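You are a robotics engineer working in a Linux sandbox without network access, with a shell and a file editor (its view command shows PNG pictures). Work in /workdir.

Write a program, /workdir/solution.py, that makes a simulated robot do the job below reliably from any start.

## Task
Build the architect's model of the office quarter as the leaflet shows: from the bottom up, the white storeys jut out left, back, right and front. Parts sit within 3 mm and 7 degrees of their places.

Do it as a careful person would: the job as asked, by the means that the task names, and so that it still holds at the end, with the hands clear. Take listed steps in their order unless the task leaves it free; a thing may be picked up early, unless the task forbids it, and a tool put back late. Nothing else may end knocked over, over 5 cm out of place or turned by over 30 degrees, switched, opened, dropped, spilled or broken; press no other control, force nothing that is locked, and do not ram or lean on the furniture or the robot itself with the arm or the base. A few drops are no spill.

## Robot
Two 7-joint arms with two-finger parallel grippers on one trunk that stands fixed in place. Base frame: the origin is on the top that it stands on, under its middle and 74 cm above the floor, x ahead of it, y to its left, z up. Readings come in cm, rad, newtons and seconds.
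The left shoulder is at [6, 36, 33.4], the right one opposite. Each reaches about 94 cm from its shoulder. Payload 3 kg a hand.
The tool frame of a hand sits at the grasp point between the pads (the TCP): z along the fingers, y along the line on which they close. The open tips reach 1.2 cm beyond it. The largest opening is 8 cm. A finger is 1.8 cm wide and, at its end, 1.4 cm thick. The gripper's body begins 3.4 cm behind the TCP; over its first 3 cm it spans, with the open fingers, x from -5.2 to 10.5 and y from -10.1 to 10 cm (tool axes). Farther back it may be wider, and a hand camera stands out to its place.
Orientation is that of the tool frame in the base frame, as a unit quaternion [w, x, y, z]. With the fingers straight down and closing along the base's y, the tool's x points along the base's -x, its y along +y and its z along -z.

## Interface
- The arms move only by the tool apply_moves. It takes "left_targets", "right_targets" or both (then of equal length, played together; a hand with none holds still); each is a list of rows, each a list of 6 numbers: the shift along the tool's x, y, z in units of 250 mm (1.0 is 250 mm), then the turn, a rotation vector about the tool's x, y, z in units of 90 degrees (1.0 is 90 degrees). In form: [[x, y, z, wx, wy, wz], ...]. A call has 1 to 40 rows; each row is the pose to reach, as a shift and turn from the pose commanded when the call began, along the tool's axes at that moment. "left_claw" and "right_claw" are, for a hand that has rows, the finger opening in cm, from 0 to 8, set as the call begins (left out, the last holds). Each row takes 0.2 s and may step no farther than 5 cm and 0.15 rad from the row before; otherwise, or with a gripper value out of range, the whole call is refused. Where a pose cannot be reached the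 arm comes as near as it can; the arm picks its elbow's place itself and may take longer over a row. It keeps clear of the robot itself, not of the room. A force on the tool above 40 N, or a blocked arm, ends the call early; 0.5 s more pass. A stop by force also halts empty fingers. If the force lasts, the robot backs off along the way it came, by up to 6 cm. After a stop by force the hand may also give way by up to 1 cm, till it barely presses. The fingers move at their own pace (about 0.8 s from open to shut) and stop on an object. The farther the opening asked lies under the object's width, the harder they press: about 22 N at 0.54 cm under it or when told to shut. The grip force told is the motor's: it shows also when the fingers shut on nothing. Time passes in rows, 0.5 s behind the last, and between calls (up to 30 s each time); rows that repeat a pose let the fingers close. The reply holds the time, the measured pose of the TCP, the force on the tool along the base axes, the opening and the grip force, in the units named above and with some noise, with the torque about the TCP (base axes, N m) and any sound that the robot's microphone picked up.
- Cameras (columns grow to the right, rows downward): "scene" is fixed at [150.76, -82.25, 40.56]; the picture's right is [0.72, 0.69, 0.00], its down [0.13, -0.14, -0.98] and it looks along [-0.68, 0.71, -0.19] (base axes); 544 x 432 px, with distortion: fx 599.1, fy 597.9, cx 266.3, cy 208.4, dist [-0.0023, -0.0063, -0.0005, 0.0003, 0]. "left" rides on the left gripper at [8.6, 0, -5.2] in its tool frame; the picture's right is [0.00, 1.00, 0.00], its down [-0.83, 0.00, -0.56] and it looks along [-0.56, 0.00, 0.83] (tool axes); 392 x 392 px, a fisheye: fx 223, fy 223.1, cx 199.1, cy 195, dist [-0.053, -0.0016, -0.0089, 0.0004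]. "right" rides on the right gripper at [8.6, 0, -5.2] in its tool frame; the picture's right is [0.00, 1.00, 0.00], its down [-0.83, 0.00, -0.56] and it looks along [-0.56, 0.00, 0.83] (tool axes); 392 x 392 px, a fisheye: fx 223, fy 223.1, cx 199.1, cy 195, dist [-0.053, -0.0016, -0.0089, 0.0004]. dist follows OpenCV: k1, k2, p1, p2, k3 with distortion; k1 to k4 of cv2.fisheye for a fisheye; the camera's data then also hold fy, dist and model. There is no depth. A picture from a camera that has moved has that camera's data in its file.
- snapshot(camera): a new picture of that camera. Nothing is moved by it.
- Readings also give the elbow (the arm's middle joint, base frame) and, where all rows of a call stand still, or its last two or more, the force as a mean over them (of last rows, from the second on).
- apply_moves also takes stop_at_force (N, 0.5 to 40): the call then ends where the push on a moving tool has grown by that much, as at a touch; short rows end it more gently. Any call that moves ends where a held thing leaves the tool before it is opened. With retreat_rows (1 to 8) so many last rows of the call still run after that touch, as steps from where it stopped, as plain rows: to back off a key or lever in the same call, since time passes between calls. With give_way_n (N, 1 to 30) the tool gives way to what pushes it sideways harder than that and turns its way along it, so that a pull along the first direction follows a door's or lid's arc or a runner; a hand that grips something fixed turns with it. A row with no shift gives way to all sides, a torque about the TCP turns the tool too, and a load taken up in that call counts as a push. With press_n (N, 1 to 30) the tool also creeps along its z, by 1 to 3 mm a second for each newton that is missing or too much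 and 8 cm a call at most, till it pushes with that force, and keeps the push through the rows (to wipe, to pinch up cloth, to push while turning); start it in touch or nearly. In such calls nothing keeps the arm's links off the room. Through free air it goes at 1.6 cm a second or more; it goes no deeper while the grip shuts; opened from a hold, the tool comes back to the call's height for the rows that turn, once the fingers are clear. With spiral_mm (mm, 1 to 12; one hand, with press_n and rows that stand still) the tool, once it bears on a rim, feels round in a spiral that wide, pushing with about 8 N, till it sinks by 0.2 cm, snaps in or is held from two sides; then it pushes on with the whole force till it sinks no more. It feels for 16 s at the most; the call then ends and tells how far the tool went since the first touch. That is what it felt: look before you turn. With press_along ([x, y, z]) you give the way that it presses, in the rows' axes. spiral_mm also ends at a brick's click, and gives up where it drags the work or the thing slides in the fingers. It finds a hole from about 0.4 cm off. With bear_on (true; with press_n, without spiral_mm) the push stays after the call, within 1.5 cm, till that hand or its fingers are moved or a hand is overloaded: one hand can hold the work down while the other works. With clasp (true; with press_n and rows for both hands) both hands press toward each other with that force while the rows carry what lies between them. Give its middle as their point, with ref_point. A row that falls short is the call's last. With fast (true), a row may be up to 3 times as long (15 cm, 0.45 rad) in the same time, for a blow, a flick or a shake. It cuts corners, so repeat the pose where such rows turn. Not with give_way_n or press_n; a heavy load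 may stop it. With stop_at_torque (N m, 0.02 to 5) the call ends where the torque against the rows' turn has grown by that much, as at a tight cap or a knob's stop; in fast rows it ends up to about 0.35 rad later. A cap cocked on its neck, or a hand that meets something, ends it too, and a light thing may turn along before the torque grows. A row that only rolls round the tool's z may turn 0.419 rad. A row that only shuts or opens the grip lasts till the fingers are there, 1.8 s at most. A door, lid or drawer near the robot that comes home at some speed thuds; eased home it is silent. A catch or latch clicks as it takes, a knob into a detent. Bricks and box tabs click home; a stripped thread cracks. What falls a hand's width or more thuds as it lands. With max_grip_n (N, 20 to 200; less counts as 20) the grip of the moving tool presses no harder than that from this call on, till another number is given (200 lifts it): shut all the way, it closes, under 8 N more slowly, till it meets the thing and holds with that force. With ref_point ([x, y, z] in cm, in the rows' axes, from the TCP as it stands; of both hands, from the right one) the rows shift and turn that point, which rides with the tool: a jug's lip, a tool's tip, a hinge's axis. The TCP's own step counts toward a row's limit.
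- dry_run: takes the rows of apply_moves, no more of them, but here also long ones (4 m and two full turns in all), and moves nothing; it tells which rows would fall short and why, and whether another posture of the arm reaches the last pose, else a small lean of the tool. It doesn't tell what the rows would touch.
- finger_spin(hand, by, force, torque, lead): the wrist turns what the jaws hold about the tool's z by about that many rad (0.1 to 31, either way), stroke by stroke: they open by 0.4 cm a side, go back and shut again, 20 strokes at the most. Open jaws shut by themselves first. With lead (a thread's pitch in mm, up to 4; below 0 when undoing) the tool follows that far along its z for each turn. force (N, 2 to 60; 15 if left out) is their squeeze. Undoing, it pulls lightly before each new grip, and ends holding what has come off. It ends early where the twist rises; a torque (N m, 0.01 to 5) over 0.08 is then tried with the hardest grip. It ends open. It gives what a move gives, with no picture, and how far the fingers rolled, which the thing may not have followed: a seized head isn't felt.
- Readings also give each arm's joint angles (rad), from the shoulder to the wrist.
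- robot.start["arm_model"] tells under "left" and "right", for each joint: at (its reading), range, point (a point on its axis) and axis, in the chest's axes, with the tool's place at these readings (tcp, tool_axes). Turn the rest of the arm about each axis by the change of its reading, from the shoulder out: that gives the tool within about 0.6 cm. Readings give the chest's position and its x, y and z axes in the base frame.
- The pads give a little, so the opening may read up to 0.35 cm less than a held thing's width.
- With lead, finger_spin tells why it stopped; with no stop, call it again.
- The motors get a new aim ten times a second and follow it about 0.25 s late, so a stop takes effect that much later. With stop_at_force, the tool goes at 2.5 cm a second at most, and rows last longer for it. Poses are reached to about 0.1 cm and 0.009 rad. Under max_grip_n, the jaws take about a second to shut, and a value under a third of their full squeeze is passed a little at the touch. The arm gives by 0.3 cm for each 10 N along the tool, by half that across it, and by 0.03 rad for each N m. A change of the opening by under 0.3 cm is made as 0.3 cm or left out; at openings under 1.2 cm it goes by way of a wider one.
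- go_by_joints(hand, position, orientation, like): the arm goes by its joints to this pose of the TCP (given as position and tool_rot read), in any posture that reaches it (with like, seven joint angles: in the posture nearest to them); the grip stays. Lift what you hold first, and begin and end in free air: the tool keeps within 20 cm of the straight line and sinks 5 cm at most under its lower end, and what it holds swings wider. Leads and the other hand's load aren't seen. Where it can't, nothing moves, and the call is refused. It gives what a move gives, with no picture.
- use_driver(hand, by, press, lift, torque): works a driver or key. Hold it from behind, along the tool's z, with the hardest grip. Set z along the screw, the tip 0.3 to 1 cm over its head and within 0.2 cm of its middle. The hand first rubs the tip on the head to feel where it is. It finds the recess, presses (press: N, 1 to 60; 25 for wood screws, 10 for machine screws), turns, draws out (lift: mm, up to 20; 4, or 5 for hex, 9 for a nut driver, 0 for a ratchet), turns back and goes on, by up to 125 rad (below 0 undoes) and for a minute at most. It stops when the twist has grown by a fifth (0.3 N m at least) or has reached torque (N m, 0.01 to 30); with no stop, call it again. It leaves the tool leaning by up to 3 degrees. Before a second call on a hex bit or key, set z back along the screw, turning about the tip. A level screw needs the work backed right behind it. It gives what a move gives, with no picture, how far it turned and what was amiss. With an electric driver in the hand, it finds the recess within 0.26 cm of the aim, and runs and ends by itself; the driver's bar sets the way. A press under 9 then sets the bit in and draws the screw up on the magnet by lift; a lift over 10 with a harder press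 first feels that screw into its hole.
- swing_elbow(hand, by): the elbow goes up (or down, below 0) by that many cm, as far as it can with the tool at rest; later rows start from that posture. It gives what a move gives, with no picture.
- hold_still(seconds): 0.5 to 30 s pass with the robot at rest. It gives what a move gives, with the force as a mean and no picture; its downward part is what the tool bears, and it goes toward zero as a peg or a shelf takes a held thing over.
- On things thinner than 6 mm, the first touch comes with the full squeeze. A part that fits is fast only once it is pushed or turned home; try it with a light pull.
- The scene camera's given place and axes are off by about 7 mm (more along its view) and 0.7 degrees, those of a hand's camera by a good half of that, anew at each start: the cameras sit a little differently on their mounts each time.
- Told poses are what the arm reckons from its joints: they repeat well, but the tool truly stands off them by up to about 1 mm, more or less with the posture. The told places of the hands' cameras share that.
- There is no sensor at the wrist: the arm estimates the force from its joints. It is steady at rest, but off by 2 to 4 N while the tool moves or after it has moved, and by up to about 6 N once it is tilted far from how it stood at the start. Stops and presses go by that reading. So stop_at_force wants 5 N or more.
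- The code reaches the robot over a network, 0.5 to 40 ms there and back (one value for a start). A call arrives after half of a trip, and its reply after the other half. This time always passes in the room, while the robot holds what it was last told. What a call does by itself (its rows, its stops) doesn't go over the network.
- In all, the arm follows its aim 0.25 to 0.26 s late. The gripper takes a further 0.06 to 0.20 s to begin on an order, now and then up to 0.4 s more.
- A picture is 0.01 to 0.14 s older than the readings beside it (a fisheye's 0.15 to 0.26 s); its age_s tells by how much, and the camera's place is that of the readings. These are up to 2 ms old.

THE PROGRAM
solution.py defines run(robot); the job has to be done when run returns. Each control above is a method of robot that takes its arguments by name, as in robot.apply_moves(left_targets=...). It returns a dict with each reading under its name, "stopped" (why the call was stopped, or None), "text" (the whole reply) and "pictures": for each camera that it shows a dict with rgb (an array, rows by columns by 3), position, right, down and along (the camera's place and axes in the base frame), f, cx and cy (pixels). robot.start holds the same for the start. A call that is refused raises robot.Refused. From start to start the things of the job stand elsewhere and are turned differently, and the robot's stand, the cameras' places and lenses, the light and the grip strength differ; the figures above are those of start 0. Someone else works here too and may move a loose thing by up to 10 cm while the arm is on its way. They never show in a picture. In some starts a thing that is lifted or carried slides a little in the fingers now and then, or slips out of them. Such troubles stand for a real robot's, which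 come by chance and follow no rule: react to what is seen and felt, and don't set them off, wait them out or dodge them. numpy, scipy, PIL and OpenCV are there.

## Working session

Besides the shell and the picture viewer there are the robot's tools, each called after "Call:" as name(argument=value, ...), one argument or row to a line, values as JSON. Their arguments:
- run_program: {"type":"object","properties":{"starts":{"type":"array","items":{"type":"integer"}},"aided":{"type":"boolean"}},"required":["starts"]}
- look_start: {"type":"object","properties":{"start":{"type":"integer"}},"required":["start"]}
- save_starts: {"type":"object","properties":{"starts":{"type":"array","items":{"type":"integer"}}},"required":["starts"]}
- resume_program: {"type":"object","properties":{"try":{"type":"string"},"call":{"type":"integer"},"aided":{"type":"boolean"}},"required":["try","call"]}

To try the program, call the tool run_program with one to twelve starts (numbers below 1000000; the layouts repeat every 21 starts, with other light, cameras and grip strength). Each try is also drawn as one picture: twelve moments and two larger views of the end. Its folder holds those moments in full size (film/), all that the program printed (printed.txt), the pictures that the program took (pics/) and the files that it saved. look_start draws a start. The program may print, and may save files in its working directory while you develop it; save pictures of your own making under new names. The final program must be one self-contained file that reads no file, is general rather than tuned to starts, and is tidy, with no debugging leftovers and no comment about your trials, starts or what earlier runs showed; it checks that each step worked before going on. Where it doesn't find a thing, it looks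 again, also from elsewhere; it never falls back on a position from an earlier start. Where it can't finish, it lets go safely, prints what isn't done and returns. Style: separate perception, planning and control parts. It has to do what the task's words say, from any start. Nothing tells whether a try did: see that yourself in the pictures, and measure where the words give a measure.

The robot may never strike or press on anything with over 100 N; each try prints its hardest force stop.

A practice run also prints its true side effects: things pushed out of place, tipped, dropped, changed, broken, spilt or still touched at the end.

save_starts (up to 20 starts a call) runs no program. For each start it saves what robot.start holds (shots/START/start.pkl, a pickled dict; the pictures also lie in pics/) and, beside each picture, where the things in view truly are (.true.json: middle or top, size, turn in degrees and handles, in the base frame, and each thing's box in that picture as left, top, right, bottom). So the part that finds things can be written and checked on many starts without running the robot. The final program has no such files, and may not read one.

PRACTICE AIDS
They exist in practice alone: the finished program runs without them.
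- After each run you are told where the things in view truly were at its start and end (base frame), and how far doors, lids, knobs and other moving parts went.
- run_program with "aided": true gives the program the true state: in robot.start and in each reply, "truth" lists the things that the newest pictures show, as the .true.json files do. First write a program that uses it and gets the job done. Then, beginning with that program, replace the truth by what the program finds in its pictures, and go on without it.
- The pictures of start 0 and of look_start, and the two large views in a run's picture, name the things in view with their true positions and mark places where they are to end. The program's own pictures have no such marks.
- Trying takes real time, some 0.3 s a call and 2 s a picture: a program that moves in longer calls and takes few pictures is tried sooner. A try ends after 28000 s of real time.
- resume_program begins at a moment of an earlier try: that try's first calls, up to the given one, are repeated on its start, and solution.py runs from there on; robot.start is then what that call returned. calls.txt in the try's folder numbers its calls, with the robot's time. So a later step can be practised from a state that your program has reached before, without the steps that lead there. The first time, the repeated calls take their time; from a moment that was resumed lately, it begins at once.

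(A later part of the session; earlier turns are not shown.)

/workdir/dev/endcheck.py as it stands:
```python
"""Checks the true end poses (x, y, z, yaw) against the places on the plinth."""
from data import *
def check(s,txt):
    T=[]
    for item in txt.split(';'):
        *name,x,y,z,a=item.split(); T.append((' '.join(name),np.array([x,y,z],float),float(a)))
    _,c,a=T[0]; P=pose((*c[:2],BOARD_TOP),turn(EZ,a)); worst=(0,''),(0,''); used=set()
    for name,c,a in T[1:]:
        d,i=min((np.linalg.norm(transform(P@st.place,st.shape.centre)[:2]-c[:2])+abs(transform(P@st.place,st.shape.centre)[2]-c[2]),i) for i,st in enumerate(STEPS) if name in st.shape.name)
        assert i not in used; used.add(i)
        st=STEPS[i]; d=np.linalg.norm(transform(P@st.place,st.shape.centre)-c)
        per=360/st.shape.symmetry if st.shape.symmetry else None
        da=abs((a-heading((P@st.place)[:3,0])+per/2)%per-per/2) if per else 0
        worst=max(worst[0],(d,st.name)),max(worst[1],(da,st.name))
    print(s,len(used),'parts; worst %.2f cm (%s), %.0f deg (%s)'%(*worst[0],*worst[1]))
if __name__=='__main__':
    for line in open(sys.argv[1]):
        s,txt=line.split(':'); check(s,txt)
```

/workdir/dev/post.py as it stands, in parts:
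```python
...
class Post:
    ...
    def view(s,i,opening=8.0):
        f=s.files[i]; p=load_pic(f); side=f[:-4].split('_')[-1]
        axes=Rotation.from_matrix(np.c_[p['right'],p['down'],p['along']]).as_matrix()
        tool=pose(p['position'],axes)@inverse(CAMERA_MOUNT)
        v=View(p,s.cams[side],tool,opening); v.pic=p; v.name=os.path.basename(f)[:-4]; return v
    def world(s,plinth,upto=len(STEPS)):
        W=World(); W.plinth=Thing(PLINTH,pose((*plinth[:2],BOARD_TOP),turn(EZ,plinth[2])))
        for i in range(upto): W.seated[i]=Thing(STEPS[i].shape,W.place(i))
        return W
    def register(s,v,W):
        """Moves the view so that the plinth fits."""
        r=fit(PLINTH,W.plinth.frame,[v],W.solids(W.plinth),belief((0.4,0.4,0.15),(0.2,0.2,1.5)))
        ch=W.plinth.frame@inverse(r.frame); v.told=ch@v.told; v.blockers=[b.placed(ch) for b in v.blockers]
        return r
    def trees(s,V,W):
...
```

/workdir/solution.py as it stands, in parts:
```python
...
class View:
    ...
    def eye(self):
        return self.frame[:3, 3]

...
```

Call:
run_program(
  starts=[1076,1086,1087,1088,1089,1090,1091,1092,1093,1094,1095,1096],
)

```text
start 1076: the program ran to its end; ended at 1669 s after 812 calls; force stops 0; side effects: none; picture: runs/037_start1076/film.png
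truly, at the start (base frame, cm): site plinth middle [48.4, 12.1, 2.2], turned 89.0 degrees; lobby block middle [69.8, 4.7, 2.1], turned 94.0 degrees; jutting storey middle [64.9, -17.0, 2.5], turned -81.0 degrees; jutting storey middle [56.3, -19.1, 2.5], turned 118.0 degrees; jutting storey middle [56.2, -7.9, 2.5], turned 89.0 degrees; jutting storey middle [48.3, -19.1, 2.5], turned 92.0 degrees; roof garden middle [47.9, -7.9, 2.1], turned 81.0 degrees; tower top middle [41.0, -20.0, 2.1], turned -90.0 degrees; spire middle [69.6, 22.1, 2.8], turned -43.0 degrees; wing floor middle [65.2, 42.4, 2.3], turned 92.0 degrees; wing floor middle [57.5, 50.1, 2.1], turned 78.0 degrees; solar roof middle [48.7, 42.6, 1.7], turned 94.0 degrees; round hall middle [67.2, 28.2, 2.4], turned -103.0 degrees; dome middle [50.3, 33.7, 2.4], turned 9.0 degrees; footbridge middle [40.3, 35.0, 2.6], turned 50.0 degrees; model tree middle [67.4, -1.9, 2.0], turned 102.0 degrees
truly, at the end (base frame, cm): site plinth middle [48.5, 12.2, 2.2], turned 90.0 degrees; lobby block middle [45.0, 6.2, 4.2], turned 0.0 degrees; jutting storey middle [45.0, 4.9, 6.5], turned -90.0 degrees; jutting storey middle [45.0, 7.5, 11.3], turned 90.0 degrees; jutting storey middle [43.8, 6.2, 8.9], turned 180.0 degrees; jutting storey middle [46.3, 6.2, 13.6], turned 0.0 degrees; roof garden middle [45.0, 6.2, 15.6], turned 90.0 degrees; tower top middle [45.0, 6.2, 17.3], turned 0.0 degrees; spire middle [45.0, 6.2, 20.4], turned -60.0 degrees; wing floor middle [42.6, 19.0, 4.1], turned 90.0 degrees; wing floor middle [42.6, 19.0, 6.1], turned -90.0 degrees; solar roof middle [42.6, 18.9, 7.5], turned -91.0 degrees; round hall middle [54.0, 19.9, 4.2], turned -40.0 degrees; dome middle [54.1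, 19.9, 6.4], turned -12.0 degrees; footbridge middle [53.5, 12.2, 3.3], turned -90.0 degrees; model tree middle [51.9, 2.2, 4.1], turned -129.0 degrees
dome: the dome slipped out of the fingers.
tree 4: the tree slipped out of the fingers.
lobby block: the lobby block slipped out of the fingers.
tree 3: it leans in its hole.
tree 4: it leans in its hole.
tree 3: the leaning tree cannot be set upright, so it has to be planted anew.
tree 3: the tree slipped out of the fingers.
tree 4: it leans in its hole.
Moving the tree: the tree did not stay where it was put.
The model is built.

start 1086: the program ran to its end; ended at 1198 s after 591 calls; force stops 0; side effects: none; picture: runs/037_start1086/film.png
truly, at the start (base frame, cm): site plinth middle [51.4, 9.2, 2.2], turned -91.0 degrees; lobby block middle [67.4, -9.2, 2.4], turned 103.0 degrees; jutting storey middle [67.1, -20.2, 2.5], turned 93.0 degrees; jutting storey middle [59.1, -20.8, 2.5], turned -87.0 degrees; jutting storey middle [58.0, -9.4, 2.5], turned 93.0 degrees; jutting storey middle [50.9, -21.2, 2.5], turned 96.0 degrees; roof garden middle [49.7, -10.0, 2.1], turned 85.0 degrees; tower top middle [39.5, -16.9, 2.1], turned -18.0 degrees; spire middle [74.1, 21.7, 0.7], turned 92.0 degrees; wing floor middle [66.8, 41.8, 2.3], turned -47.0 degrees; wing floor middle [55.2, 40.9, 2.3], turned 89.0 degrees; solar roof middle [49.0, 43.9, 1.7], turned 92.0 degrees; round hall middle [66.9, 30.8, 2.4], turned -7.0 degrees; dome middle [51.5, 27.0, 2.4], turned -84.0 degrees; footbridge middle [41.4, 44.3, 2.6], turned 103.0 degrees; model tree middle [68.2, -2.5, 2.1], turned 166.0 degrees
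truly, at the end (base frame, cm): site plinth middle [51.5, 9.0, 2.2], turned -91.0 degrees; lobby block middle [55.1, 15.0, 4.2], turned 179.0 degrees; jutting storey middle [53.8, 14.9, 13.6], turned 179.0 degrees; jutting storey middle [55.1, 13.6, 11.3], turned -91.0 degrees; jutting storey middle [55.1, 16.2, 6.5], turned 89.0 degrees; jutting storey middle [56.4, 14.9, 8.9], turned -1.0 degrees; roof garden middle [55.2, 14.9, 15.6], turned 179.0 degrees; tower top middle [55.2, 14.8, 17.3], turned -1.0 degrees; spire middle [55.2, 14.8, 20.4], turned -76.0 degrees; wing floor middle [57.3, 2.1, 4.1], turned -91.0 degrees; wing floor middle [57.3, 2.1, 6.1], turned 89.0 degrees; solar roof middle [57.3, 2.1, 7.5], turned -91.0 degrees; round hall middle [45.9, 1.3, 4.2], turned -42.0 degrees; dome middle [45.9, 1.2, 6.4], turned -122.0 degrees; footbridge middle [46.5, 9.1, 3.3], turned -91.0 degrees; model tree middle [44.1, 14.9, 4.1], turned -152.0 degrees
upper wing floor: the tree is not where it was.
footbridge: the footbridge slipped out of the fingers.
tree 3: it leans in its hole.
tree 3: it leans in its hole.
tree 4: it leans in its hole.
The model is built.

start 1087: the program ran to its end; ended at 1044 s after 512 calls; force stops 1, the hardest at 40 N; side effects: none; picture: runs/037_start1087/film.png
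truly, at the start (base frame, cm): site plinth middle [48.3, 15.4, 2.2], turned 90.0 degrees; lobby block middle [69.4, 2.4, 2.2], turned -89.0 degrees; jutting storey middle [66.3, -14.7, 2.5], turned -23.0 degrees; jutting storey middle [56.8, -15.9, 2.5], turned -90.0 degrees; jutting storey middle [56.3, -4.5, 2.5], turned 90.0 degrees; jutting storey middle [48.5, -15.8, 2.5], turned 93.0 degrees; roof garden middle [48.0, -4.6, 2.1], turned 82.0 degrees; tower top middle [39.9, -22.3, 1.9], turned 114.0 degrees; spire middle [60.1, 13.2, 2.1], turned -107.0 degrees; wing floor middle [67.0, 49.9, 2.3], turned -14.0 degrees; wing floor middle [56.7, 45.9, 2.3], turned 86.0 degrees; solar roof middle [48.4, 45.9, 1.7], turned 95.0 degrees; round hall middle [64.4, 34.9, 2.4], turned 90.0 degrees; dome middle [49.6, 35.7, 2.4], turned -79.0 degrees; footbridge middle [42.7, 38.0, 2.6], turned 96.0 degrees; model tree middle [62.3, 4.1, 2.3], turned -134.0 degrees
truly, at the end (base frame, cm): site plinth middle [48.4, 15.4, 2.2], turned 90.0 degrees; lobby block middle [44.9, 9.4, 4.2], turned 0.0 degrees; jutting storey middle [44.9, 8.2, 6.5], turned -90.0 degrees; jutting storey middle [43.6, 9.4, 8.9], turned -180.0 degrees; jutting storey middle [44.9, 10.7, 11.3], turned 90.0 degrees; jutting storey middle [46.2, 9.4, 13.6], turned 0.0 degrees; roof garden middle [44.9, 9.4, 15.6], turned 90.0 degrees; tower top middle [44.8, 9.4, 17.3], turned -180.0 degrees; spire middle [44.8, 9.4, 20.4], turned 150.0 degrees; wing floor middle [42.4, 22.2, 6.1], turned -90.0 degrees; wing floor middle [42.4, 22.2, 4.1], turned -90.0 degrees; solar roof middle [42.3, 22.2, 7.5], turned -90.0 degrees; round hall middle [53.9, 23.1, 4.2], turned 30.0 degrees; dome middle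 [53.9, 23.1, 6.4], turned -96.0 degrees; footbridge middle [53.4, 15.4, 3.3], turned 90.0 degrees; model tree middle [55.7, 9.6, 4.1], turned 180.0 degrees
tree 3: the tree is not where it was.
storey jutting front: the storey slipped out of the fingers.
tower top: the tower top slipped out of the fingers.
The model is built.

start 1088: the program ran to its end; ended at 1117 s after 574 calls; force stops 0; side effects: none; picture: runs/037_start1088/film.png
truly, at the start (base frame, cm): site plinth middle [49.0, 12.8, 2.2], turned 90.0 degrees; lobby block middle [65.0, -9.4, 2.4], turned 159.0 degrees; jutting storey middle [65.5, -18.4, 2.5], turned 90.0 degrees; jutting storey middle [57.8, -18.8, 2.5], turned 95.0 degrees; jutting storey middle [57.0, -7.1, 2.5], turned 90.0 degrees; jutting storey middle [49.2, -18.4, 2.5], turned 93.0 degrees; roof garden middle [47.9, -8.1, 2.1], turned -64.0 degrees; tower top middle [36.0, -19.8, 1.7], turned -66.0 degrees; spire middle [48.1, 29.7, 3.7], turned 38.0 degrees; wing floor middle [65.5, 43.3, 2.3], turned 93.0 degrees; wing floor middle [57.3, 43.3, 2.3], turned 86.0 degrees; solar roof middle [49.0, 43.3, 1.7], turned 95.0 degrees; round hall middle [70.2, 32.0, 2.2], turned -81.0 degrees; dome middle [59.3, 32.9, 2.4], turned 139.0 degrees; footbridge middle [39.1, 33.1, 2.6], turned -120.0 degrees; model tree middle [68.2, -0.8, 2.1], turned -16.0 degrees
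truly, at the end (base frame, cm): site plinth middle [49.0, 12.8, 2.2], turned 90.0 degrees; lobby block middle [45.5, 6.8, 4.2], turned -180.0 degrees; jutting storey middle [46.9, 6.8, 13.6], turned 0.0 degrees; jutting storey middle [45.6, 8.1, 11.3], turned 90.0 degrees; jutting storey middle [44.3, 6.8, 8.9], turned 180.0 degrees; jutting storey middle [45.6, 5.5, 6.5], turned -90.0 degrees; roof garden middle [45.6, 6.8, 15.6], turned -180.0 degrees; tower top middle [45.6, 6.8, 17.3], turned -90.0 degrees; spire middle [45.6, 6.7, 20.4], turned 92.0 degrees; wing floor middle [43.1, 19.5, 6.1], turned 90.0 degrees; wing floor middle [43.0, 19.6, 4.1], turned -90.0 degrees; solar roof middle [43.1, 19.6, 7.5], turned -90.0 degrees; round hall middle [54.5, 20.6, 4.2], turned -111.0 degrees; dome middle [54.5, 20.6, 6.4], turned 121.0 degrees; footbridge middle [54.0, 12.8, 3.3], turned 90.0 degrees; model tree middle [56.4, 7.0, 4.1], turned 90.0 degrees
tree 1: it leans in its hole.
tree 2: the hand met something on its way to the tree.
The model is built.

start 1089: the program ran to its end; ended at 1123 s after 557 calls; force stops 0; side effects: none; picture: runs/037_start1089/film.png
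truly, at the start (base frame, cm): site plinth middle [49.0, 12.8, 2.2], turned 90.0 degrees; lobby block middle [68.0, -6.2, 2.4], turned 141.0 degrees; jutting storey middle [67.3, -19.9, 2.5], turned -174.0 degrees; jutting storey middle [57.5, -18.5, 2.5], turned -90.0 degrees; jutting storey middle [57.0, -7.1, 2.5], turned 90.0 degrees; jutting storey middle [49.2, -18.4, 2.5], turned 93.0 degrees; roof garden middle [48.7, -7.2, 2.1], turned 82.0 degrees; tower top middle [40.3, -21.2, 2.1], turned -77.0 degrees; spire middle [69.4, 10.7, 3.7], turned -131.0 degrees; wing floor middle [69.4, 49.6, 2.2], turned -122.0 degrees; wing floor middle [57.3, 43.3, 2.3], turned 86.0 degrees; solar roof middle [49.4, 41.4, 1.7], turned 116.0 degrees; round hall middle [65.0, 32.3, 2.4], turned 90.0 degrees; dome middle [49.3, 30.0, 2.4], turned -50.0 degrees; footbridge middle [41.6, 40.0, 2.6], turned -78.0 degrees; model tree middle [70.5, 6.6, 2.5], turned 174.0 degrees
truly, at the end (base frame, cm): site plinth middle [49.0, 12.8, 2.2], turned 90.0 degrees; lobby block middle [45.6, 6.8, 4.2], turned -90.0 degrees; jutting storey middle [45.6, 5.5, 6.5], turned -90.0 degrees; jutting storey middle [44.3, 6.8, 8.9], turned 180.0 degrees; jutting storey middle [45.6, 8.1, 11.3], turned 90.0 degrees; jutting storey middle [46.9, 6.8, 13.6], turned 0.0 degrees; roof garden middle [45.6, 6.8, 15.6], turned 90.0 degrees; tower top middle [45.7, 6.7, 17.3], turned 0.0 degrees; spire middle [45.6, 6.7, 20.4], turned -152.0 degrees; wing floor middle [43.1, 19.6, 6.1], turned 90.0 degrees; wing floor middle [43.1, 19.6, 4.1], turned -90.0 degrees; solar roof middle [43.1, 19.6, 7.5], turned 90.0 degrees; round hall middle [54.6, 20.5, 4.2], turned 168.0 degrees; dome middle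 [54.6, 20.5, 6.4], turned 47.0 degrees; footbridge middle [54.0, 12.7, 3.3], turned -90.0 degrees; model tree middle [48.6, 19.8, 4.1], turned 4.0 degrees
tree 3: the tree slipped out of the fingers.
lobby block: the lobby block slipped out of the fingers.
The model is built.

start 1090: the program ran to its end; ended at 1414 s after 690 calls; force stops 0; side effects: none; picture: runs/037_start1090/film.png
truly, at the start (base frame, cm): site plinth middle [49.0, 12.8, 2.2], turned 90.0 degrees; lobby block middle [68.0, -4.9, 2.4], turned 155.0 degrees; jutting storey middle [65.5, -18.4, 2.5], turned 90.0 degrees; jutting storey middle [57.5, -18.5, 2.5], turned -90.0 degrees; jutting storey middle [57.0, -7.1, 2.5], turned 90.0 degrees; jutting storey middle [49.2, -18.4, 2.5], turned 93.0 degrees; roof garden middle [48.7, -7.2, 2.1], turned 82.0 degrees; tower top middle [36.1, -3.6, 1.7], turned 175.0 degrees; spire middle [68.3, 11.5, 3.7], turned -86.0 degrees; wing floor middle [67.8, 39.5, 2.3], turned -59.0 degrees; wing floor middle [54.8, 47.5, 2.3], turned 104.0 degrees; solar roof middle [47.4, 50.9, 1.5], turned -79.0 degrees; round hall middle [70.2, 27.0, 2.2], turned -131.0 degrees; dome middle [56.5, 32.3, 2.4], turned 90.0 degrees; footbridge middle [38.0, 40.3, 2.2], turned -165.0 degrees; model tree middle [69.2, 3.4, 2.0], turned -69.0 degrees
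truly, at the end (base frame, cm): site plinth middle [49.0, 12.7, 2.2], turned 90.0 degrees; lobby block middle [45.5, 6.8, 4.2], turned 180.0 degrees; jutting storey middle [45.6, 8.1, 11.3], turned 90.0 degrees; jutting storey middle [45.6, 5.5, 6.5], turned -90.0 degrees; jutting storey middle [44.3, 6.8, 8.9], turned 180.0 degrees; jutting storey middle [46.9, 6.8, 13.6], turned 0.0 degrees; roof garden middle [45.6, 6.8, 15.6], turned 90.0 degrees; tower top middle [45.6, 6.7, 17.3], turned -180.0 degrees; spire middle [45.6, 6.7, 20.4], turned -122.0 degrees; wing floor middle [43.0, 19.5, 4.1], turned -90.0 degrees; wing floor middle [43.1, 19.5, 6.1], turned 90.0 degrees; solar roof middle [43.1, 19.5, 7.5], turned 90.0 degrees; round hall middle [54.5, 20.5, 4.2], turned -132.0 degrees; dome middle [54.6, 20.5, 6.4], turned 68.0 degrees; footbridge middle [54.1, 12.7, 3.3], turned 90.0 degrees; model tree middle [52.4, 2.7, 4.1], turned -30.0 degrees
footbridge: the footbridge slipped out of the fingers.
footbridge: no hand gets at the footbridge, so it is slid aside.
footbridge: the footbridge slipped out of the fingers.
tree 1: it leans in its hole.
storey jutting front: the storey slipped out of the fingers.
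The model is built.

start 1091: the program ran to its end; ended at 937 s after 488 calls; force stops 0; side effects: none; picture: runs/037_start1091/film.png
truly, at the start (base frame, cm): site plinth middle [49.2, 9.1, 2.2], turned 89.0 degrees; lobby block middle [69.7, -9.9, 2.3], turned 20.0 degrees; jutting storey middle [65.0, -22.5, 2.5], turned 89.0 degrees; jutting storey middle [57.0, -22.4, 2.5], turned -91.0 degrees; jutting storey middle [56.7, -7.7, 2.5], turned -177.0 degrees; jutting storey middle [48.7, -22.1, 2.5], turned 92.0 degrees; roof garden middle [48.4, -10.9, 2.1], turned 81.0 degrees; tower top middle [38.6, -20.1, 2.1], turned 174.0 degrees; spire middle [62.5, 20.5, 3.7], turned 88.0 degrees; wing floor middle [66.7, 44.4, 2.3], turned -50.0 degrees; wing floor middle [58.2, 39.4, 2.3], turned 85.0 degrees; solar roof middle [49.9, 39.6, 1.7], turned 94.0 degrees; round hall middle [65.7, 28.2, 2.4], turned 89.0 degrees; dome middle [54.4, 26.0, 2.4], turned -122.0 degrees; footbridge middle [38.2, 31.9, 2.2], turned -126.0 degrees; model tree middle [57.4, -29.1, 2.5], turned 126.0 degrees
truly, at the end (base frame, cm): site plinth middle [49.2, 9.1, 2.2], turned 89.0 degrees; lobby block middle [45.6, 3.2, 4.2], turned 88.0 degrees; jutting storey middle [44.3, 3.2, 8.9], turned 179.0 degrees; jutting storey middle [45.6, 1.9, 6.5], turned -91.0 degrees; jutting storey middle [46.9, 3.2, 13.6], turned -1.0 degrees; jutting storey middle [45.6, 4.5, 11.3], turned 89.0 degrees; roof garden middle [45.6, 3.2, 15.6], turned 89.0 degrees; tower top middle [45.6, 3.1, 17.3], turned -91.0 degrees; spire middle [45.6, 3.1, 20.4], turned 62.0 degrees; wing floor middle [43.5, 16.1, 6.1], turned -91.0 degrees; wing floor middle [43.4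, 16.1, 4.1], turned -91.0 degrees; solar roof middle [43.5, 16.1, 7.5], turned -91.0 degrees; round hall middle [54.9, 16.8, 4.2], turned 64.0 degrees; dome middle [54.9, 16.9, 6.4], turned -53.0 degrees; footbridge middle [54.2, 9.0, 3.3], turned 89.0 degrees; model tree middle [49.0, 16.2, 4.1], turned -147.0 degrees
The model is built.

start 1092: the program ran to its end; ended at 942 s after 486 calls; force stops 0; side effects: none; picture: runs/037_start1092/film.png
truly, at the start (base frame, cm): site plinth middle [49.0, 12.8, 2.2], turned 90.0 degrees; lobby block middle [65.9, -5.8, 2.4], turned 25.0 degrees; jutting storey middle [65.5, -18.4, 2.5], turned 90.0 degrees; jutting storey middle [57.3, -16.1, 2.5], turned -7.0 degrees; jutting storey middle [57.0, -7.1, 2.5], turned 90.0 degrees; jutting storey middle [49.2, -18.4, 2.5], turned 93.0 degrees; roof garden middle [48.7, -7.2, 2.1], turned 82.0 degrees; tower top middle [36.8, -15.0, 1.9], turned -68.0 degrees; spire middle [69.9, 3.8, 2.8], turned -36.0 degrees; wing floor middle [67.2, 45.2, 2.3], turned -16.0 degrees; wing floor middle [57.0, 47.2, 2.3], turned 115.0 degrees; solar roof middle [49.0, 43.3, 1.7], turned 95.0 degrees; round hall middle [65.8, 33.5, 2.4], turned 160.0 degrees; dome middle [57.1, 30.5, 2.4], turned 161.0 degrees; footbridge middle [42.2, 39.7, 2.6], turned 76.0 degrees; model tree middle [55.5, -24.6, 2.5], turned -163.0 degrees
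truly, at the end (base frame, cm): site plinth middle [49.0, 12.8, 2.2], turned 90.0 degrees; lobby block middle [45.6, 6.8, 4.2], turned 90.0 degrees; jutting storey middle [45.6, 8.2, 11.3], turned 90.0 degrees; jutting storey middle [45.6, 5.5, 6.5], turned -90.0 degrees; jutting storey middle [46.9, 6.8, 13.6], turned 0.0 degrees; jutting storey middle [44.3, 6.9, 8.9], turned -180.0 degrees; roof garden middle [45.6, 6.8, 15.6], turned 0.0 degrees; tower top middle [45.7, 6.8, 17.3], turned 0.0 degrees; spire middle [45.7, 6.7, 20.4], turned -37.0 degrees; wing floor middle [43.0, 19.6, 6.1], turned -90.0 degrees; wing floor middle [43.0, 19.5, 4.1], turned 90.0 degrees; solar roof middle [43.0, 19.5, 7.5], turned -90.0 degrees; round hall middle [54.6, 20.6, 4.2], turned -139.0 degrees; dome middle [54.6, 20.6, 6.4], turned 131.0 degrees; footbridge middle [54.0, 12.7, 3.3], turned -90.0 degrees; model tree middle [48.6, 19.7, 4.1], turned -19.0 degrees
The model is built.

start 1093: the program ran to its end; ended at 1253 s after 612 calls; force stops 0; side effects: none; picture: runs/037_start1093/film.png
truly, at the start (base frame, cm): site plinth middle [49.0, 12.8, 2.2], turned 90.0 degrees; lobby block middle [64.4, -4.2, 2.4], turned 91.0 degrees; jutting storey middle [67.1, -18.4, 2.5], turned -136.0 degrees; jutting storey middle [57.5, -18.5, 2.5], turned -90.0 degrees; jutting storey middle [57.0, -7.1, 2.5], turned 90.0 degrees; jutting storey middle [48.7, -16.5, 2.5], turned -158.0 degrees; roof garden middle [47.0, -8.3, 2.1], turned -107.0 degrees; tower top middle [33.6, -15.7, 1.2], turned 158.0 degrees; spire middle [60.9, 4.8, 3.7], turned 81.0 degrees; wing floor middle [65.7, 45.8, 2.3], turned -99.0 degrees; wing floor middle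 [57.3, 43.3, 2.3], turned 86.0 degrees; solar roof middle [48.1, 47.5, 1.7], turned 63.0 degrees; round hall middle [65.0, 32.3, 2.4], turned 90.0 degrees; dome middle [70.9, 10.3, 2.1], turned -72.0 degrees; footbridge middle [40.9, 31.6, 2.6], turned 33.0 degrees; model tree middle [61.6, 8.5, 2.1], turned 133.0 degrees
truly, at the end (base frame, cm): site plinth middle [49.0, 12.8, 2.2], turned 90.0 degrees; lobby block middle [45.5, 6.8, 4.2], turned 90.0 degrees; jutting storey middle [45.6, 5.6, 6.5], turned -90.0 degrees; jutting storey middle [46.9, 6.9, 13.6], turned 0.0 degrees; jutting storey middle [44.3, 6.9, 8.9], turned 180.0 degrees; jutting storey middle [45.6, 8.2, 11.3], turned 90.0 degrees; roof garden middle [45.5, 6.8, 15.6], turned -90.0 degrees; tower top middle [45.6, 6.8, 17.3], turned 180.0 degrees; spire middle [45.6, 6.8, 20.4], turned -48.0 degrees; wing floor middle [43.0, 19.6, 6.1], turned 89.0 degrees; wing floor middle [43.0, 19.6, 4.1], turned -90.0 degrees; solar roof middle [43.0, 19.6, 7.5], turned -92.0 degrees; round hall middle [54.5, 20.6, 4.2], turned 60.0 degrees; dome middle [54.6, 20.6, 6.4], turned -75.0 degrees; footbridge middle [54.0, 12.8, 3.3], turned -90.0 degrees; model tree middle [52.4, 2.8, 4.1], turned -76.0 degrees
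footbridge: the footbridge slipped out of the fingers.
tree 1: it does not sit right.
The model is built.

start 1094: the program ran to its end; ended at 1346 s after 675 calls; force stops 0; side effects: none; picture: runs/037_start1094/film.png
truly, at the start (base frame, cm): site plinth middle [48.7, 13.2, 2.2], turned 91.0 degrees; lobby block middle [65.4, -6.5, 2.4], turned 96.0 degrees; jutting storey middle [65.8, -17.7, 2.5], turned 91.0 degrees; jutting storey middle [57.8, -17.9, 2.5], turned -89.0 degrees; jutting storey middle [57.1, -6.5, 2.5], turned 91.0 degrees; jutting storey middle [49.5, -18.0, 2.5], turned 94.0 degrees; roof garden middle [48.8, -6.8, 2.1], turned 83.0 degrees; tower top middle [40.2, -9.1, 2.1], turned 62.0 degrees; spire middle [60.8, 15.9, 3.7], turned -178.0 degrees; wing floor middle [69.0, 50.8, 2.1], turned 84.0 degrees; wing floor middle [56.4, 43.9, 2.3], turned 87.0 degrees; solar roof middle [48.1, 43.7, 1.7], turned 96.0 degrees; round hall middle [68.1, 34.1, 2.4], turned -91.0 degrees; dome middle [54.3, 30.3, 2.4], turned -38.0 degrees; footbridge middle [38.8, 40.2, 2.6], turned 128.0 degrees; model tree middle [62.2, 2.8, 2.3], turned -77.0 degrees
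truly, at the end (base frame, cm): site plinth middle [48.7, 13.2, 2.2], turned 91.0 degrees; lobby block middle [45.4, 7.2, 4.2], turned -179.0 degrees; jutting storey middle [45.3, 8.5, 11.3], turned 91.0 degrees; jutting storey middle [45.4, 5.9, 6.5], turned -89.0 degrees; jutting storey middle [44.1, 7.2, 8.9], turned -179.0 degrees; jutting storey middle [46.6, 7.2, 13.6], turned 1.0 degrees; roof garden middle [45.4, 7.2, 15.6], turned 92.0 degrees; tower top middle [45.4, 7.1, 17.3], turned 92.0 degrees; spire middle [45.4, 7.1, 20.4], turned 160.0 degrees; wing floor middle [42.6, 19.9, 6.1], turned -89.0 degrees; wing floor middle [42.6, 19.9, 4.1], turned -89.0 degrees; solar roof middle [42.6, 19.9, 7.5], turned 91.0 degrees; round hall middle [54.1, 21.1, 4.2], turned -140.0 degrees; dome middle [54.1, 21.1, 6.4], turned -102.0 degrees; footbridge middle [53.7, 13.3, 3.3], turned 91.0 degrees; model tree middle [56.2, 7.6, 4.1], turned 31.0 degrees
solar roof: the fingers did not close on the solar roof.
tree 3: it does not sit right.
tree 3: it leans in its hole.
tree 3: it leans in its hole.
roof garden: the roof garden slipped out of the fingers.
The model is built.

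start 1095: the program ran to its end; ended at 1092 s after 567 calls; force stops 0; side effects: none; picture: runs/037_start1095/film.png
truly, at the start (base frame, cm): site plinth middle [49.4, 12.7, 2.2], turned 90.0 degrees; lobby block middle [65.8, -7.2, 2.4], turned 95.0 degrees; jutting storey middle [66.0, -18.4, 2.5], turned 90.0 degrees; jutting storey middle [58.0, -18.5, 2.5], turned -90.0 degrees; jutting storey middle [57.5, -7.1, 2.5], turned 90.0 degrees; jutting storey middle [49.8, -18.5, 2.5], turned 93.0 degrees; roof garden middle [49.9, -5.3, 2.1], turned -17.0 degrees; tower top middle [39.7, -4.5, 2.1], turned -157.0 degrees; spire middle [68.4, 22.1, 3.7], turned 168.0 degrees; wing floor middle [60.1, 47.9, 2.3], turned -58.0 degrees; wing floor middle [52.9, 36.9, 2.3], turned 4.0 degrees; solar roof middle [49.6, 49.9, 1.6], turned -77.0 degrees; round hall middle [65.3, 32.3, 2.4], turned 90.0 degrees; dome middle [57.4, 29.8, 2.4], turned 102.0 degrees; footbridge middle [39.3, 41.6, 2.6], turned 98.0 degrees; model tree middle [64.6, -1.1, 2.0], turned 54.0 degrees
truly, at the end (base frame, cm): site plinth middle [49.4, 12.7, 2.2], turned 90.0 degrees; lobby block middle [45.9, 6.7, 4.2], turned -180.0 degrees; jutting storey middle [46.0, 8.1, 11.3], turned 90.0 degrees; jutting storey middle [46.0, 5.5, 6.5], turned -90.0 degrees; jutting storey middle [47.3, 6.8, 13.6], turned 0.0 degrees; jutting storey middle [44.7, 6.8, 8.9], turned -180.0 degrees; roof garden middle [45.9, 6.8, 15.6], turned -90.0 degrees; tower top middle [46.0, 6.7, 17.3], turned 0.0 degrees; spire middle [46.0, 6.7, 20.4], turned 133.0 degrees; wing floor middle [43.4, 19.4, 4.1], turned -90.0 degrees; wing floor middle [43.4, 19.5, 6.1], turned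 -90.0 degrees; solar roof middle [43.4, 19.5, 7.5], turned 90.0 degrees; round hall middle [54.9, 20.5, 4.2], turned 78.0 degrees; dome middle [54.9, 20.5, 6.4], turned 134.0 degrees; footbridge middle [54.4, 12.7, 3.3], turned -90.0 degrees; model tree middle [56.8, 6.9, 4.1], turned 30.0 degrees
tree 2: it leans in its hole.
The model is built.

start 1096: the program ran to its end; ended at 1158 s after 568 calls; force stops 0; side effects: none; picture: runs/037_start1096/film.png
truly, at the start (base frame, cm): site plinth middle [47.5, 16.1, 2.2], turned 89.0 degrees; lobby block middle [66.4, -3.1, 2.4], turned 174.0 degrees; jutting storey middle [63.4, -15.4, 2.5], turned 89.0 degrees; jutting storey middle [55.4, -15.4, 2.5], turned -91.0 degrees; jutting storey middle [55.1, -4.0, 2.5], turned 89.0 degrees; jutting storey middle [47.1, -15.1, 2.5], turned 92.0 degrees; roof garden middle [47.3, -6.6, 2.1], turned 0.0 degrees; tower top middle [40.1, -12.1, 2.1], turned 60.0 degrees; spire middle [67.1, 13.3, 3.7], turned -156.0 degrees; wing floor middle [65.1, 44.0, 2.3], turned 177.0 degrees; wing floor middle [56.3, 46.4, 2.3], turned 85.0 degrees; solar roof middle [47.4, 45.1, 1.7], turned 45.0 degrees; round hall middle [63.8, 35.3, 2.4], turned 89.0 degrees; dome middle [55.3, 35.4, 2.4], turned 89.0 degrees; footbridge middle [38.0, 36.7, 2.2], turned -6.0 degrees; model tree middle [67.1, 8.2, 2.0], turned 169.0 degrees
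truly, at the end (base frame, cm): site plinth middle [47.5, 16.1, 2.2], turned 89.0 degrees; lobby block middle [43.9, 10.2, 4.2], turned -91.0 degrees; jutting storey middle [42.7, 10.3, 8.9], turned 179.0 degrees; jutting storey middle [43.9, 8.9, 6.5], turned -91.0 degrees; jutting storey middle [44.0, 11.5, 11.3], turned 88.0 degrees; jutting storey middle [45.3, 10.2, 13.6], turned -2.0 degrees; roof garden middle [44.0, 10.2, 15.6], turned 89.0 degrees; tower top middle [44.0, 10.2, 17.3], turned 89.0 degrees; spire middle [44.0, 10.3, 20.4], turned 168.0 degrees; wing floor middle [41.7, 23.0, 4.1], turned 89.0 degrees; wing floor middle [41.7, 23.0, 6.1], turned -91.0 degrees; solar roof middle [41.8, 23.0, 7.5], turned -91.0 degrees; round hall middle [53.2, 23.7, 4.2], turned 12.0 degrees; dome middle [53.2, 23.7, 6.4], turned 62.0 degrees; footbridge middle [52.5, 16.0, 3.3], turned -91.0 degrees; model tree middle [54.8, 10.2, 4.1], turned -31.0 degrees
dome: the dome is not where it was.
lobby block: the lobby block slipped out of the fingers.
storey jutting right: the storey slipped out of the fingers.
The model is built.
```

```bash
cd /workdir; cmp solution.py dev/solution_v25.py && cmp solution.py runs/037_start1096/solution.py && echo "solution.py is the tested file"
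cd dev; cat > end037.txt <<'E'
1076: plinth 48.5 12.2 2.2 90; lobby 45.0 6.2 4.2 0; storey 45.0 4.9 6.5 -90; storey 45.0 7.5 11.3 90; storey 43.8 6.2 8.9 180; storey 46.3 6.2 13.6 0; garden 45.0 6.2 15.6 90; top 45.0 6.2 17.3 0; spire 45.0 6.2 20.4 0; wing 42.6 19.0 4.1 90; wing 42.6 19.0 6.1 -90; solar 42.6 18.9 7.5 -91; hall 54.0 19.9 4.2 0; dome 54.1 19.9 6.4 0; bridge 53.5 12.2 3.3 -90; tree 51.9 2.2 4.1 0
1086: plinth 51.5 9.0 2.2 -91; lobby 55.1 15.0 4.2 179; storey 53.8 14.9 13.6 179; storey 55.1 13.6 11.3 -91; storey 55.1 16.2 6.5 89; storey 56.4 14.9 8.9 -1; garden 55.2 14.9 15.6 179; top 55.2 14.8 17.3 -1; spire 55.2 14.8 20.4 0; wing 57.3 2.1 4.1 -91; wing 57.3 2.1 6.1 89; solar 57.3 2.1 7.5 -91; hall 45.9 1.3 4.2 0; dome 45.9 1.2 6.4 0; bridge 46.5 9.1 3.3 -91; tree 44.1 14.9 4.1 0
1087: plinth 48.4 15.4 2.2 90; lobby 44.9 9.4 4.2 0; storey 44.9 8.2 6.5 -90; storey 43.6 9.4 8.9 -180; storey 44.9 10.7 11.3 90; storey 46.2 9.4 13.6 0; garden 44.9 9.4 15.6 90; top 44.8 9.4 17.3 -180; spire 44.8 9.4 20.4 0; wing 42.4 22.2 6.1 -90; wing 42.4 22.2 4.1 -90; solar 42.3 22.2 7.5 -90; hall 53.9 23.1 4.2 0; dome 53.9 23.1 6.4 0; bridge 53.4 15.4 3.3 90; tree 55.7 9.6 4.1 0
1088: plinth 49.0 12.8 2.2 90; lobby 45.5 6.8 4.2 -180; storey 46.9 6.8 13.6 0; storey 45.6 8.1 11.3 90; storey 44.3 6.8 8.9 180; storey 45.6 5.5 6.5 -90; garden 45.6 6.8 15.6 -180; top 45.6 6.8 17.3 -90; spire 45.6 6.7 20.4 0; wing 43.1 19.5 6.1 90; wing 43.0 19.6 4.1 -90; solar 43.1 19.6 7.5 -90; hall 54.5 20.6 4.2 0; dome 54.5 20.6 6.4 0; bridge 54.0 12.8 3.3 90; tree 56.4 7.0 4.1 0
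1089: plinth 49.0 12.8 2.2 90; lobby 45.6 6.8 4.2 -90; storey 45.6 5.5 6.5 -90; storey 44.3 6.8 8.9 180; storey 45.6 8.1 11.3 90; storey 46.9 6.8 13.6 0; garden 45.6 6.8 15.6 90; top 45.7 6.7 17.3 0; spire 45.6 6.7 20.4 0; wing 43.1 19.6 6.1 90; wing 43.1 19.6 4.1 -90; solar 43.1 19.6 7.5 90; hall 54.6 20.5 4.2 0; dome 54.6 20.5 6.4 0; bridge 54.0 12.7 3.3 -90; tree 48.6 19.8 4.1 0
1090: plinth 49.0 12.7 2.2 90; lobby 45.5 6.8 4.2 180; storey 45.6 8.1 11.3 90; storey 45.6 5.5 6.5 -90; storey 44.3 6.8 8.9 180; storey 46.9 6.8 13.6 0; garden 45.6 6.8 15.6 90; top 45.6 6.7 17.3 -180; spire 45.6 6.7 20.4 0; wing 43.0 19.5 4.1 -90; wing 43.1 19.5 6.1 90; solar 43.1 19.5 7.5 90; hall 54.5 20.5 4.2 0; dome 54.6 20.5 6.4 0; bridge 54.1 12.7 3.3 90; tree 52.4 2.7 4.1 0
1091: plinth 49.2 9.1 2.2 89; lobby 45.6 3.2 4.2 88; storey 44.3 3.2 8.9 179; storey 45.6 1.9 6.5 -91; storey 46.9 3.2 13.6 -1; storey 45.6 4.5 11.3 89; garden 45.6 3.2 15.6 89; top 45.6 3.1 17.3 -91; spire 45.6 3.1 20.4 0; wing 43.5 16.1 6.1 -91; wing 43.4 16.1 4.1 -91; solar 43.5 16.1 7.5 -91; hall 54.9 16.8 4.2 0; dome 54.9 16.9 6.4 0; bridge 54.2 9.0 3.3 89; tree 49.0 16.2 4.1 0
1092: plinth 49.0 12.8 2.2 90; lobby 45.6 6.8 4.2 90; storey 45.6 8.2 11.3 90; storey 45.6 5.5 6.5 -90; storey 46.9 6.8 13.6 0; storey 44.3 6.9 8.9 -180; garden 45.6 6.8 15.6 0; top 45.7 6.8 17.3 0; spire 45.7 6.7 20.4 0; wing 43.0 19.6 6.1 -90; wing 43.0 19.5 4.1 90; solar 43.0 19.5 7.5 -90; hall 54.6 20.6 4.2 0; dome 54.6 20.6 6.4 0; bridge 54.0 12.7 3.3 -90; tree 48.6 19.7 4.1 0
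1093: plinth 49.0 12.8 2.2 90; lobby 45.5 6.8 4.2 90; storey 45.6 5.6 6.5 -90; storey 46.9 6.9 13.6 0; storey 44.3 6.9 8.9 180; storey 45.6 8.2 11.3 90; garden 45.5 6.8 15.6 -90; top 45.6 6.8 17.3 180; spire 45.6 6.8 20.4 0; wing 43.0 19.6 6.1 89; wing 43.0 19.6 4.1 -90; solar 43.0 19.6 7.5 -92; hall 54.5 20.6 4.2 0; dome 54.6 20.6 6.4 0; bridge 54.0 12.8 3.3 -90; tree 52.4 2.8 4.1 0
1094: plinth 48.7 13.2 2.2 91; lobby 45.4 7.2 4.2 -179; storey 45.3 8.5 11.3 91; storey 45.4 5.9 6.5 -89; storey 44.1 7.2 8.9 -179; storey 46.6 7.2 13.6 1; garden 45.4 7.2 15.6 92; top 45.4 7.1 17.3 92; spire 45.4 7.1 20.4 0; wing 42.6 19.9 6.1 -89; wing 42.6 19.9 4.1 -89; solar 42.6 19.9 7.5 91; hall 54.1 21.1 4.2 0; dome 54.1 21.1 6.4 0; bridge 53.7 13.3 3.3 91; tree 56.2 7.6 4.1 0
1095: plinth 49.4 12.7 2.2 90; lobby 45.9 6.7 4.2 -180; storey 46.0 8.1 11.3 90; storey 46.0 5.5 6.5 -90; storey 47.3 6.8 13.6 0; storey 44.7 6.8 8.9 -180; garden 45.9 6.8 15.6 -90; top 46.0 6.7 17.3 0; spire 46.0 6.7 20.4 0; wing 43.4 19.4 4.1 -90; wing 43.4 19.5 6.1 -90; solar 43.4 19.5 7.5 90; hall 54.9 20.5 4.2 0; dome 54.9 20.5 6.4 0; bridge 54.4 12.7 3.3 -90; tree 56.8 6.9 4.1 0
1096: plinth 47.5 16.1 2.2 89; lobby 43.9 10.2 4.2 -91; storey 42.7 10.3 8.9 179; storey 43.9 8.9 6.5 -91; storey 44.0 11.5 11.3 88; storey 45.3 10.2 13.6 -2; garden 44.0 10.2 15.6 89; top 44.0 10.2 17.3 89; spire 44.0 10.3 20.4 0; wing 41.7 23.0 4.1 89; wing 41.7 23.0 6.1 -91; solar 41.8 23.0 7.5 -91; hall 53.2 23.7 4.2 0; dome 53.2 23.7 6.4 0; bridge 52.5 16.0 3.3 -91; tree 54.8 10.2 4.1 0
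E
python endcheck.py end037.txt
cat > t_post37.py <<'E'
from post import *
R={1076:((48.4,12.1,89),(48.5,12.2,90)),1086:((51.4,9.2,-91),(51.5,9.0,-91)),1087:((48.3,15.4,90),(48.4,15.4,90)),1088:((49,12.8,90),)*2,1089:((49,12.8,90),)*2,1090:((49,12.8,90),(49,12.7,90)),1091:((49.2,9.1,89),)*2,1092:((49,12.8,90),)*2,1093:((49,12.8,90),)*2,1094:((48.7,13.2,91),)*2,1095:((49.4,12.7,90),)*2,1096:((47.5,16.1,89),)*2}
for s in R:
    p=Post('037_start%d'%s,R[s][0]); W=p.world(R[s][1])
    n=len(p.files); V=[p.view(i) for i in range(n-9,n)]
    V=[v for v in V if v.eye[2]>12 and p.register(v,W).score>.25]
    print('%d %d views: '%(s,len(V))+' | '.join('%.2f z%.2f t%.1f s%.2f'%(np.hypot(*off[:2]),off[2],tilt,sc) for name,off,tilt,sc,seen,_ in p.trees(V,W)),flush=True)
E
timeout 540 python t_post37.py
```

```text
solution.py is the tested file
1076 15 parts; worst 0.15 cm (solar roof), 1 deg (solar roof)
1086 15 parts; worst 0.17 cm (tower top), 0 deg (storey jutting front)
1087 15 parts; worst 0.11 cm (solar roof), 0 deg (storey jutting left)
1088 15 parts; worst 0.15 cm (upper wing floor), 0 deg (storey jutting left)
1089 15 parts; worst 0.22 cm (tower top), 0 deg (storey jutting left)
1090 15 parts; worst 0.15 cm (storey jutting left), 0 deg (storey jutting left)
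1091 15 parts; worst 0.21 cm (solar roof), 1 deg (lobby block)
1092 15 parts; worst 0.22 cm (spire), 0 deg (storey jutting left)
1093 15 parts; worst 0.15 cm (storey jutting left), 2 deg (solar roof)
1094 15 parts; worst 0.14 cm (storey jutting back), 1 deg (tower top)
1095 15 parts; worst 0.15 cm (storey jutting left), 0 deg (storey jutting left)
1096 15 parts; worst 0.19 cm (solar roof), 1 deg (storey jutting front)
1076 9 views: 0.00 z-0.04 t2.1 s0.52 | 0.04 z-0.02 t1.8 s0.53 | 0.05 z-0.01 t1.8 s0.52 | 0.02 z-0.01 t3.2 s0.50
1086 6 views: 0.05 z-0.06 t1.3 s0.60 | 0.02 z-0.04 t1.8 s0.60 | 0.06 z-0.02 t0.8 s0.38 | 0.07 z-0.03 t1.7 s0.56
1087 7 views: 0.02 z-0.04 t3.2 s0.51 | 0.07 z-0.02 t3.0 s0.46 | 0.04 z-0.03 t4.4 s0.51 | 0.02 z-0.01 t6.7 s0.49
1088 9 views: 0.05 z-0.01 t1.9 s0.52 | 0.09 z-0.01 t2.3 s0.51 | 0.05 z-0.01 t2.5 s0.59 | 0.06 z-0.02 t3.3 s0.46
1089 8 views: 0.03 z-0.04 t3.9 s0.60 | 0.06 z-0.01 t1.8 s0.49 | 0.05 z-0.02 t0.4 s0.58 | 0.07 z-0.05 t2.7 s0.50
1090 9 views: 0.04 z-0.05 t2.4 s0.50 | 0.04 z-0.02 t1.9 s0.48 | 0.06 z-0.02 t3.0 s0.53 | 0.07 z-0.04 t3.5 s0.48
1091 8 views: 0.06 z-0.06 t2.6 s0.54 | 0.05 z-0.04 t3.5 s0.50 | 0.06 z-0.03 t1.2 s0.56 | 0.07 z-0.04 t0.3 s0.43
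1092 9 views: 0.03 z-0.03 t4.0 s0.60 | 0.03 z-0.02 t1.4 s0.56 | 0.01 z-0.02 t2.4 s0.63 | 0.00 z-0.06 t2.9 s0.55
1093 8 views: 0.05 z-0.05 t0.6 s0.55 | 0.07 z-0.02 t2.8 s0.53 | 0.04 z-0.03 t4.4 s0.52 | 0.04 z-0.01 t2.9 s0.44
1094 8 views: 0.03 z-0.04 t3.3 s0.59 | 0.06 z0.00 t1.1 s0.51 | 0.08 z-0.02 t0.8 s0.51 | 0.03 z-0.02 t0.4 s0.48
1095 9 views: 0.04 z-0.00 t4.0 s0.51 | 0.04 z-0.01 t3.3 s0.55 | 0.07 z-0.01 t5.5 s0.54 | 0.06 z0.00 t4.1 s0.54
1096 8 views: 0.06 z-0.05 t2.7 s0.55 | 0.02 z-0.04 t3.6 s0.45 | 0.05 z-0.04 t1.3 s0.55 | 0.02 z-0.05 t4.7 s0.42
```

```bash
cd /workdir; for d in runs/037_*; do echo "$d slips $(grep -c slipped $d/printed.txt)"; done; cat runs/037_*/printed.txt | grep -c slipped; grep -v "apply_moves$\|snapshot$\|go_by_joints$" runs/037_start1087/calls.txt | head; grep -c swing_elbow runs/037_*/calls.txt
```

```text
runs/037_start1076 slips 4
runs/037_start1086 slips 1
runs/037_start1087 slips 2
runs/037_start1088 slips 0
runs/037_start1089 slips 2
runs/037_start1090 slips 3
runs/037_start1091 slips 0
runs/037_start1092 slips 0
runs/037_start1093 slips 1
runs/037_start1094 slips 1
runs/037_start1095 slips 0
runs/037_start1096 slips 2
16
runs/037_start1076/calls.txt:2
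runs/037_start1086/calls.txt:0
runs/037_start1087/calls.txt:0
runs/037_start1088/calls.txt:3
runs/037_start1089/calls.txt:1
runs/037_start1090/calls.txt:1
runs/037_start1091/calls.txt:0
runs/037_start1092/calls.txt:0
runs/037_start1093/calls.txt:2
runs/037_start1094/calls.txt:1
runs/037_start1095/calls.txt:0
runs/037_start1096/calls.txt:0
```

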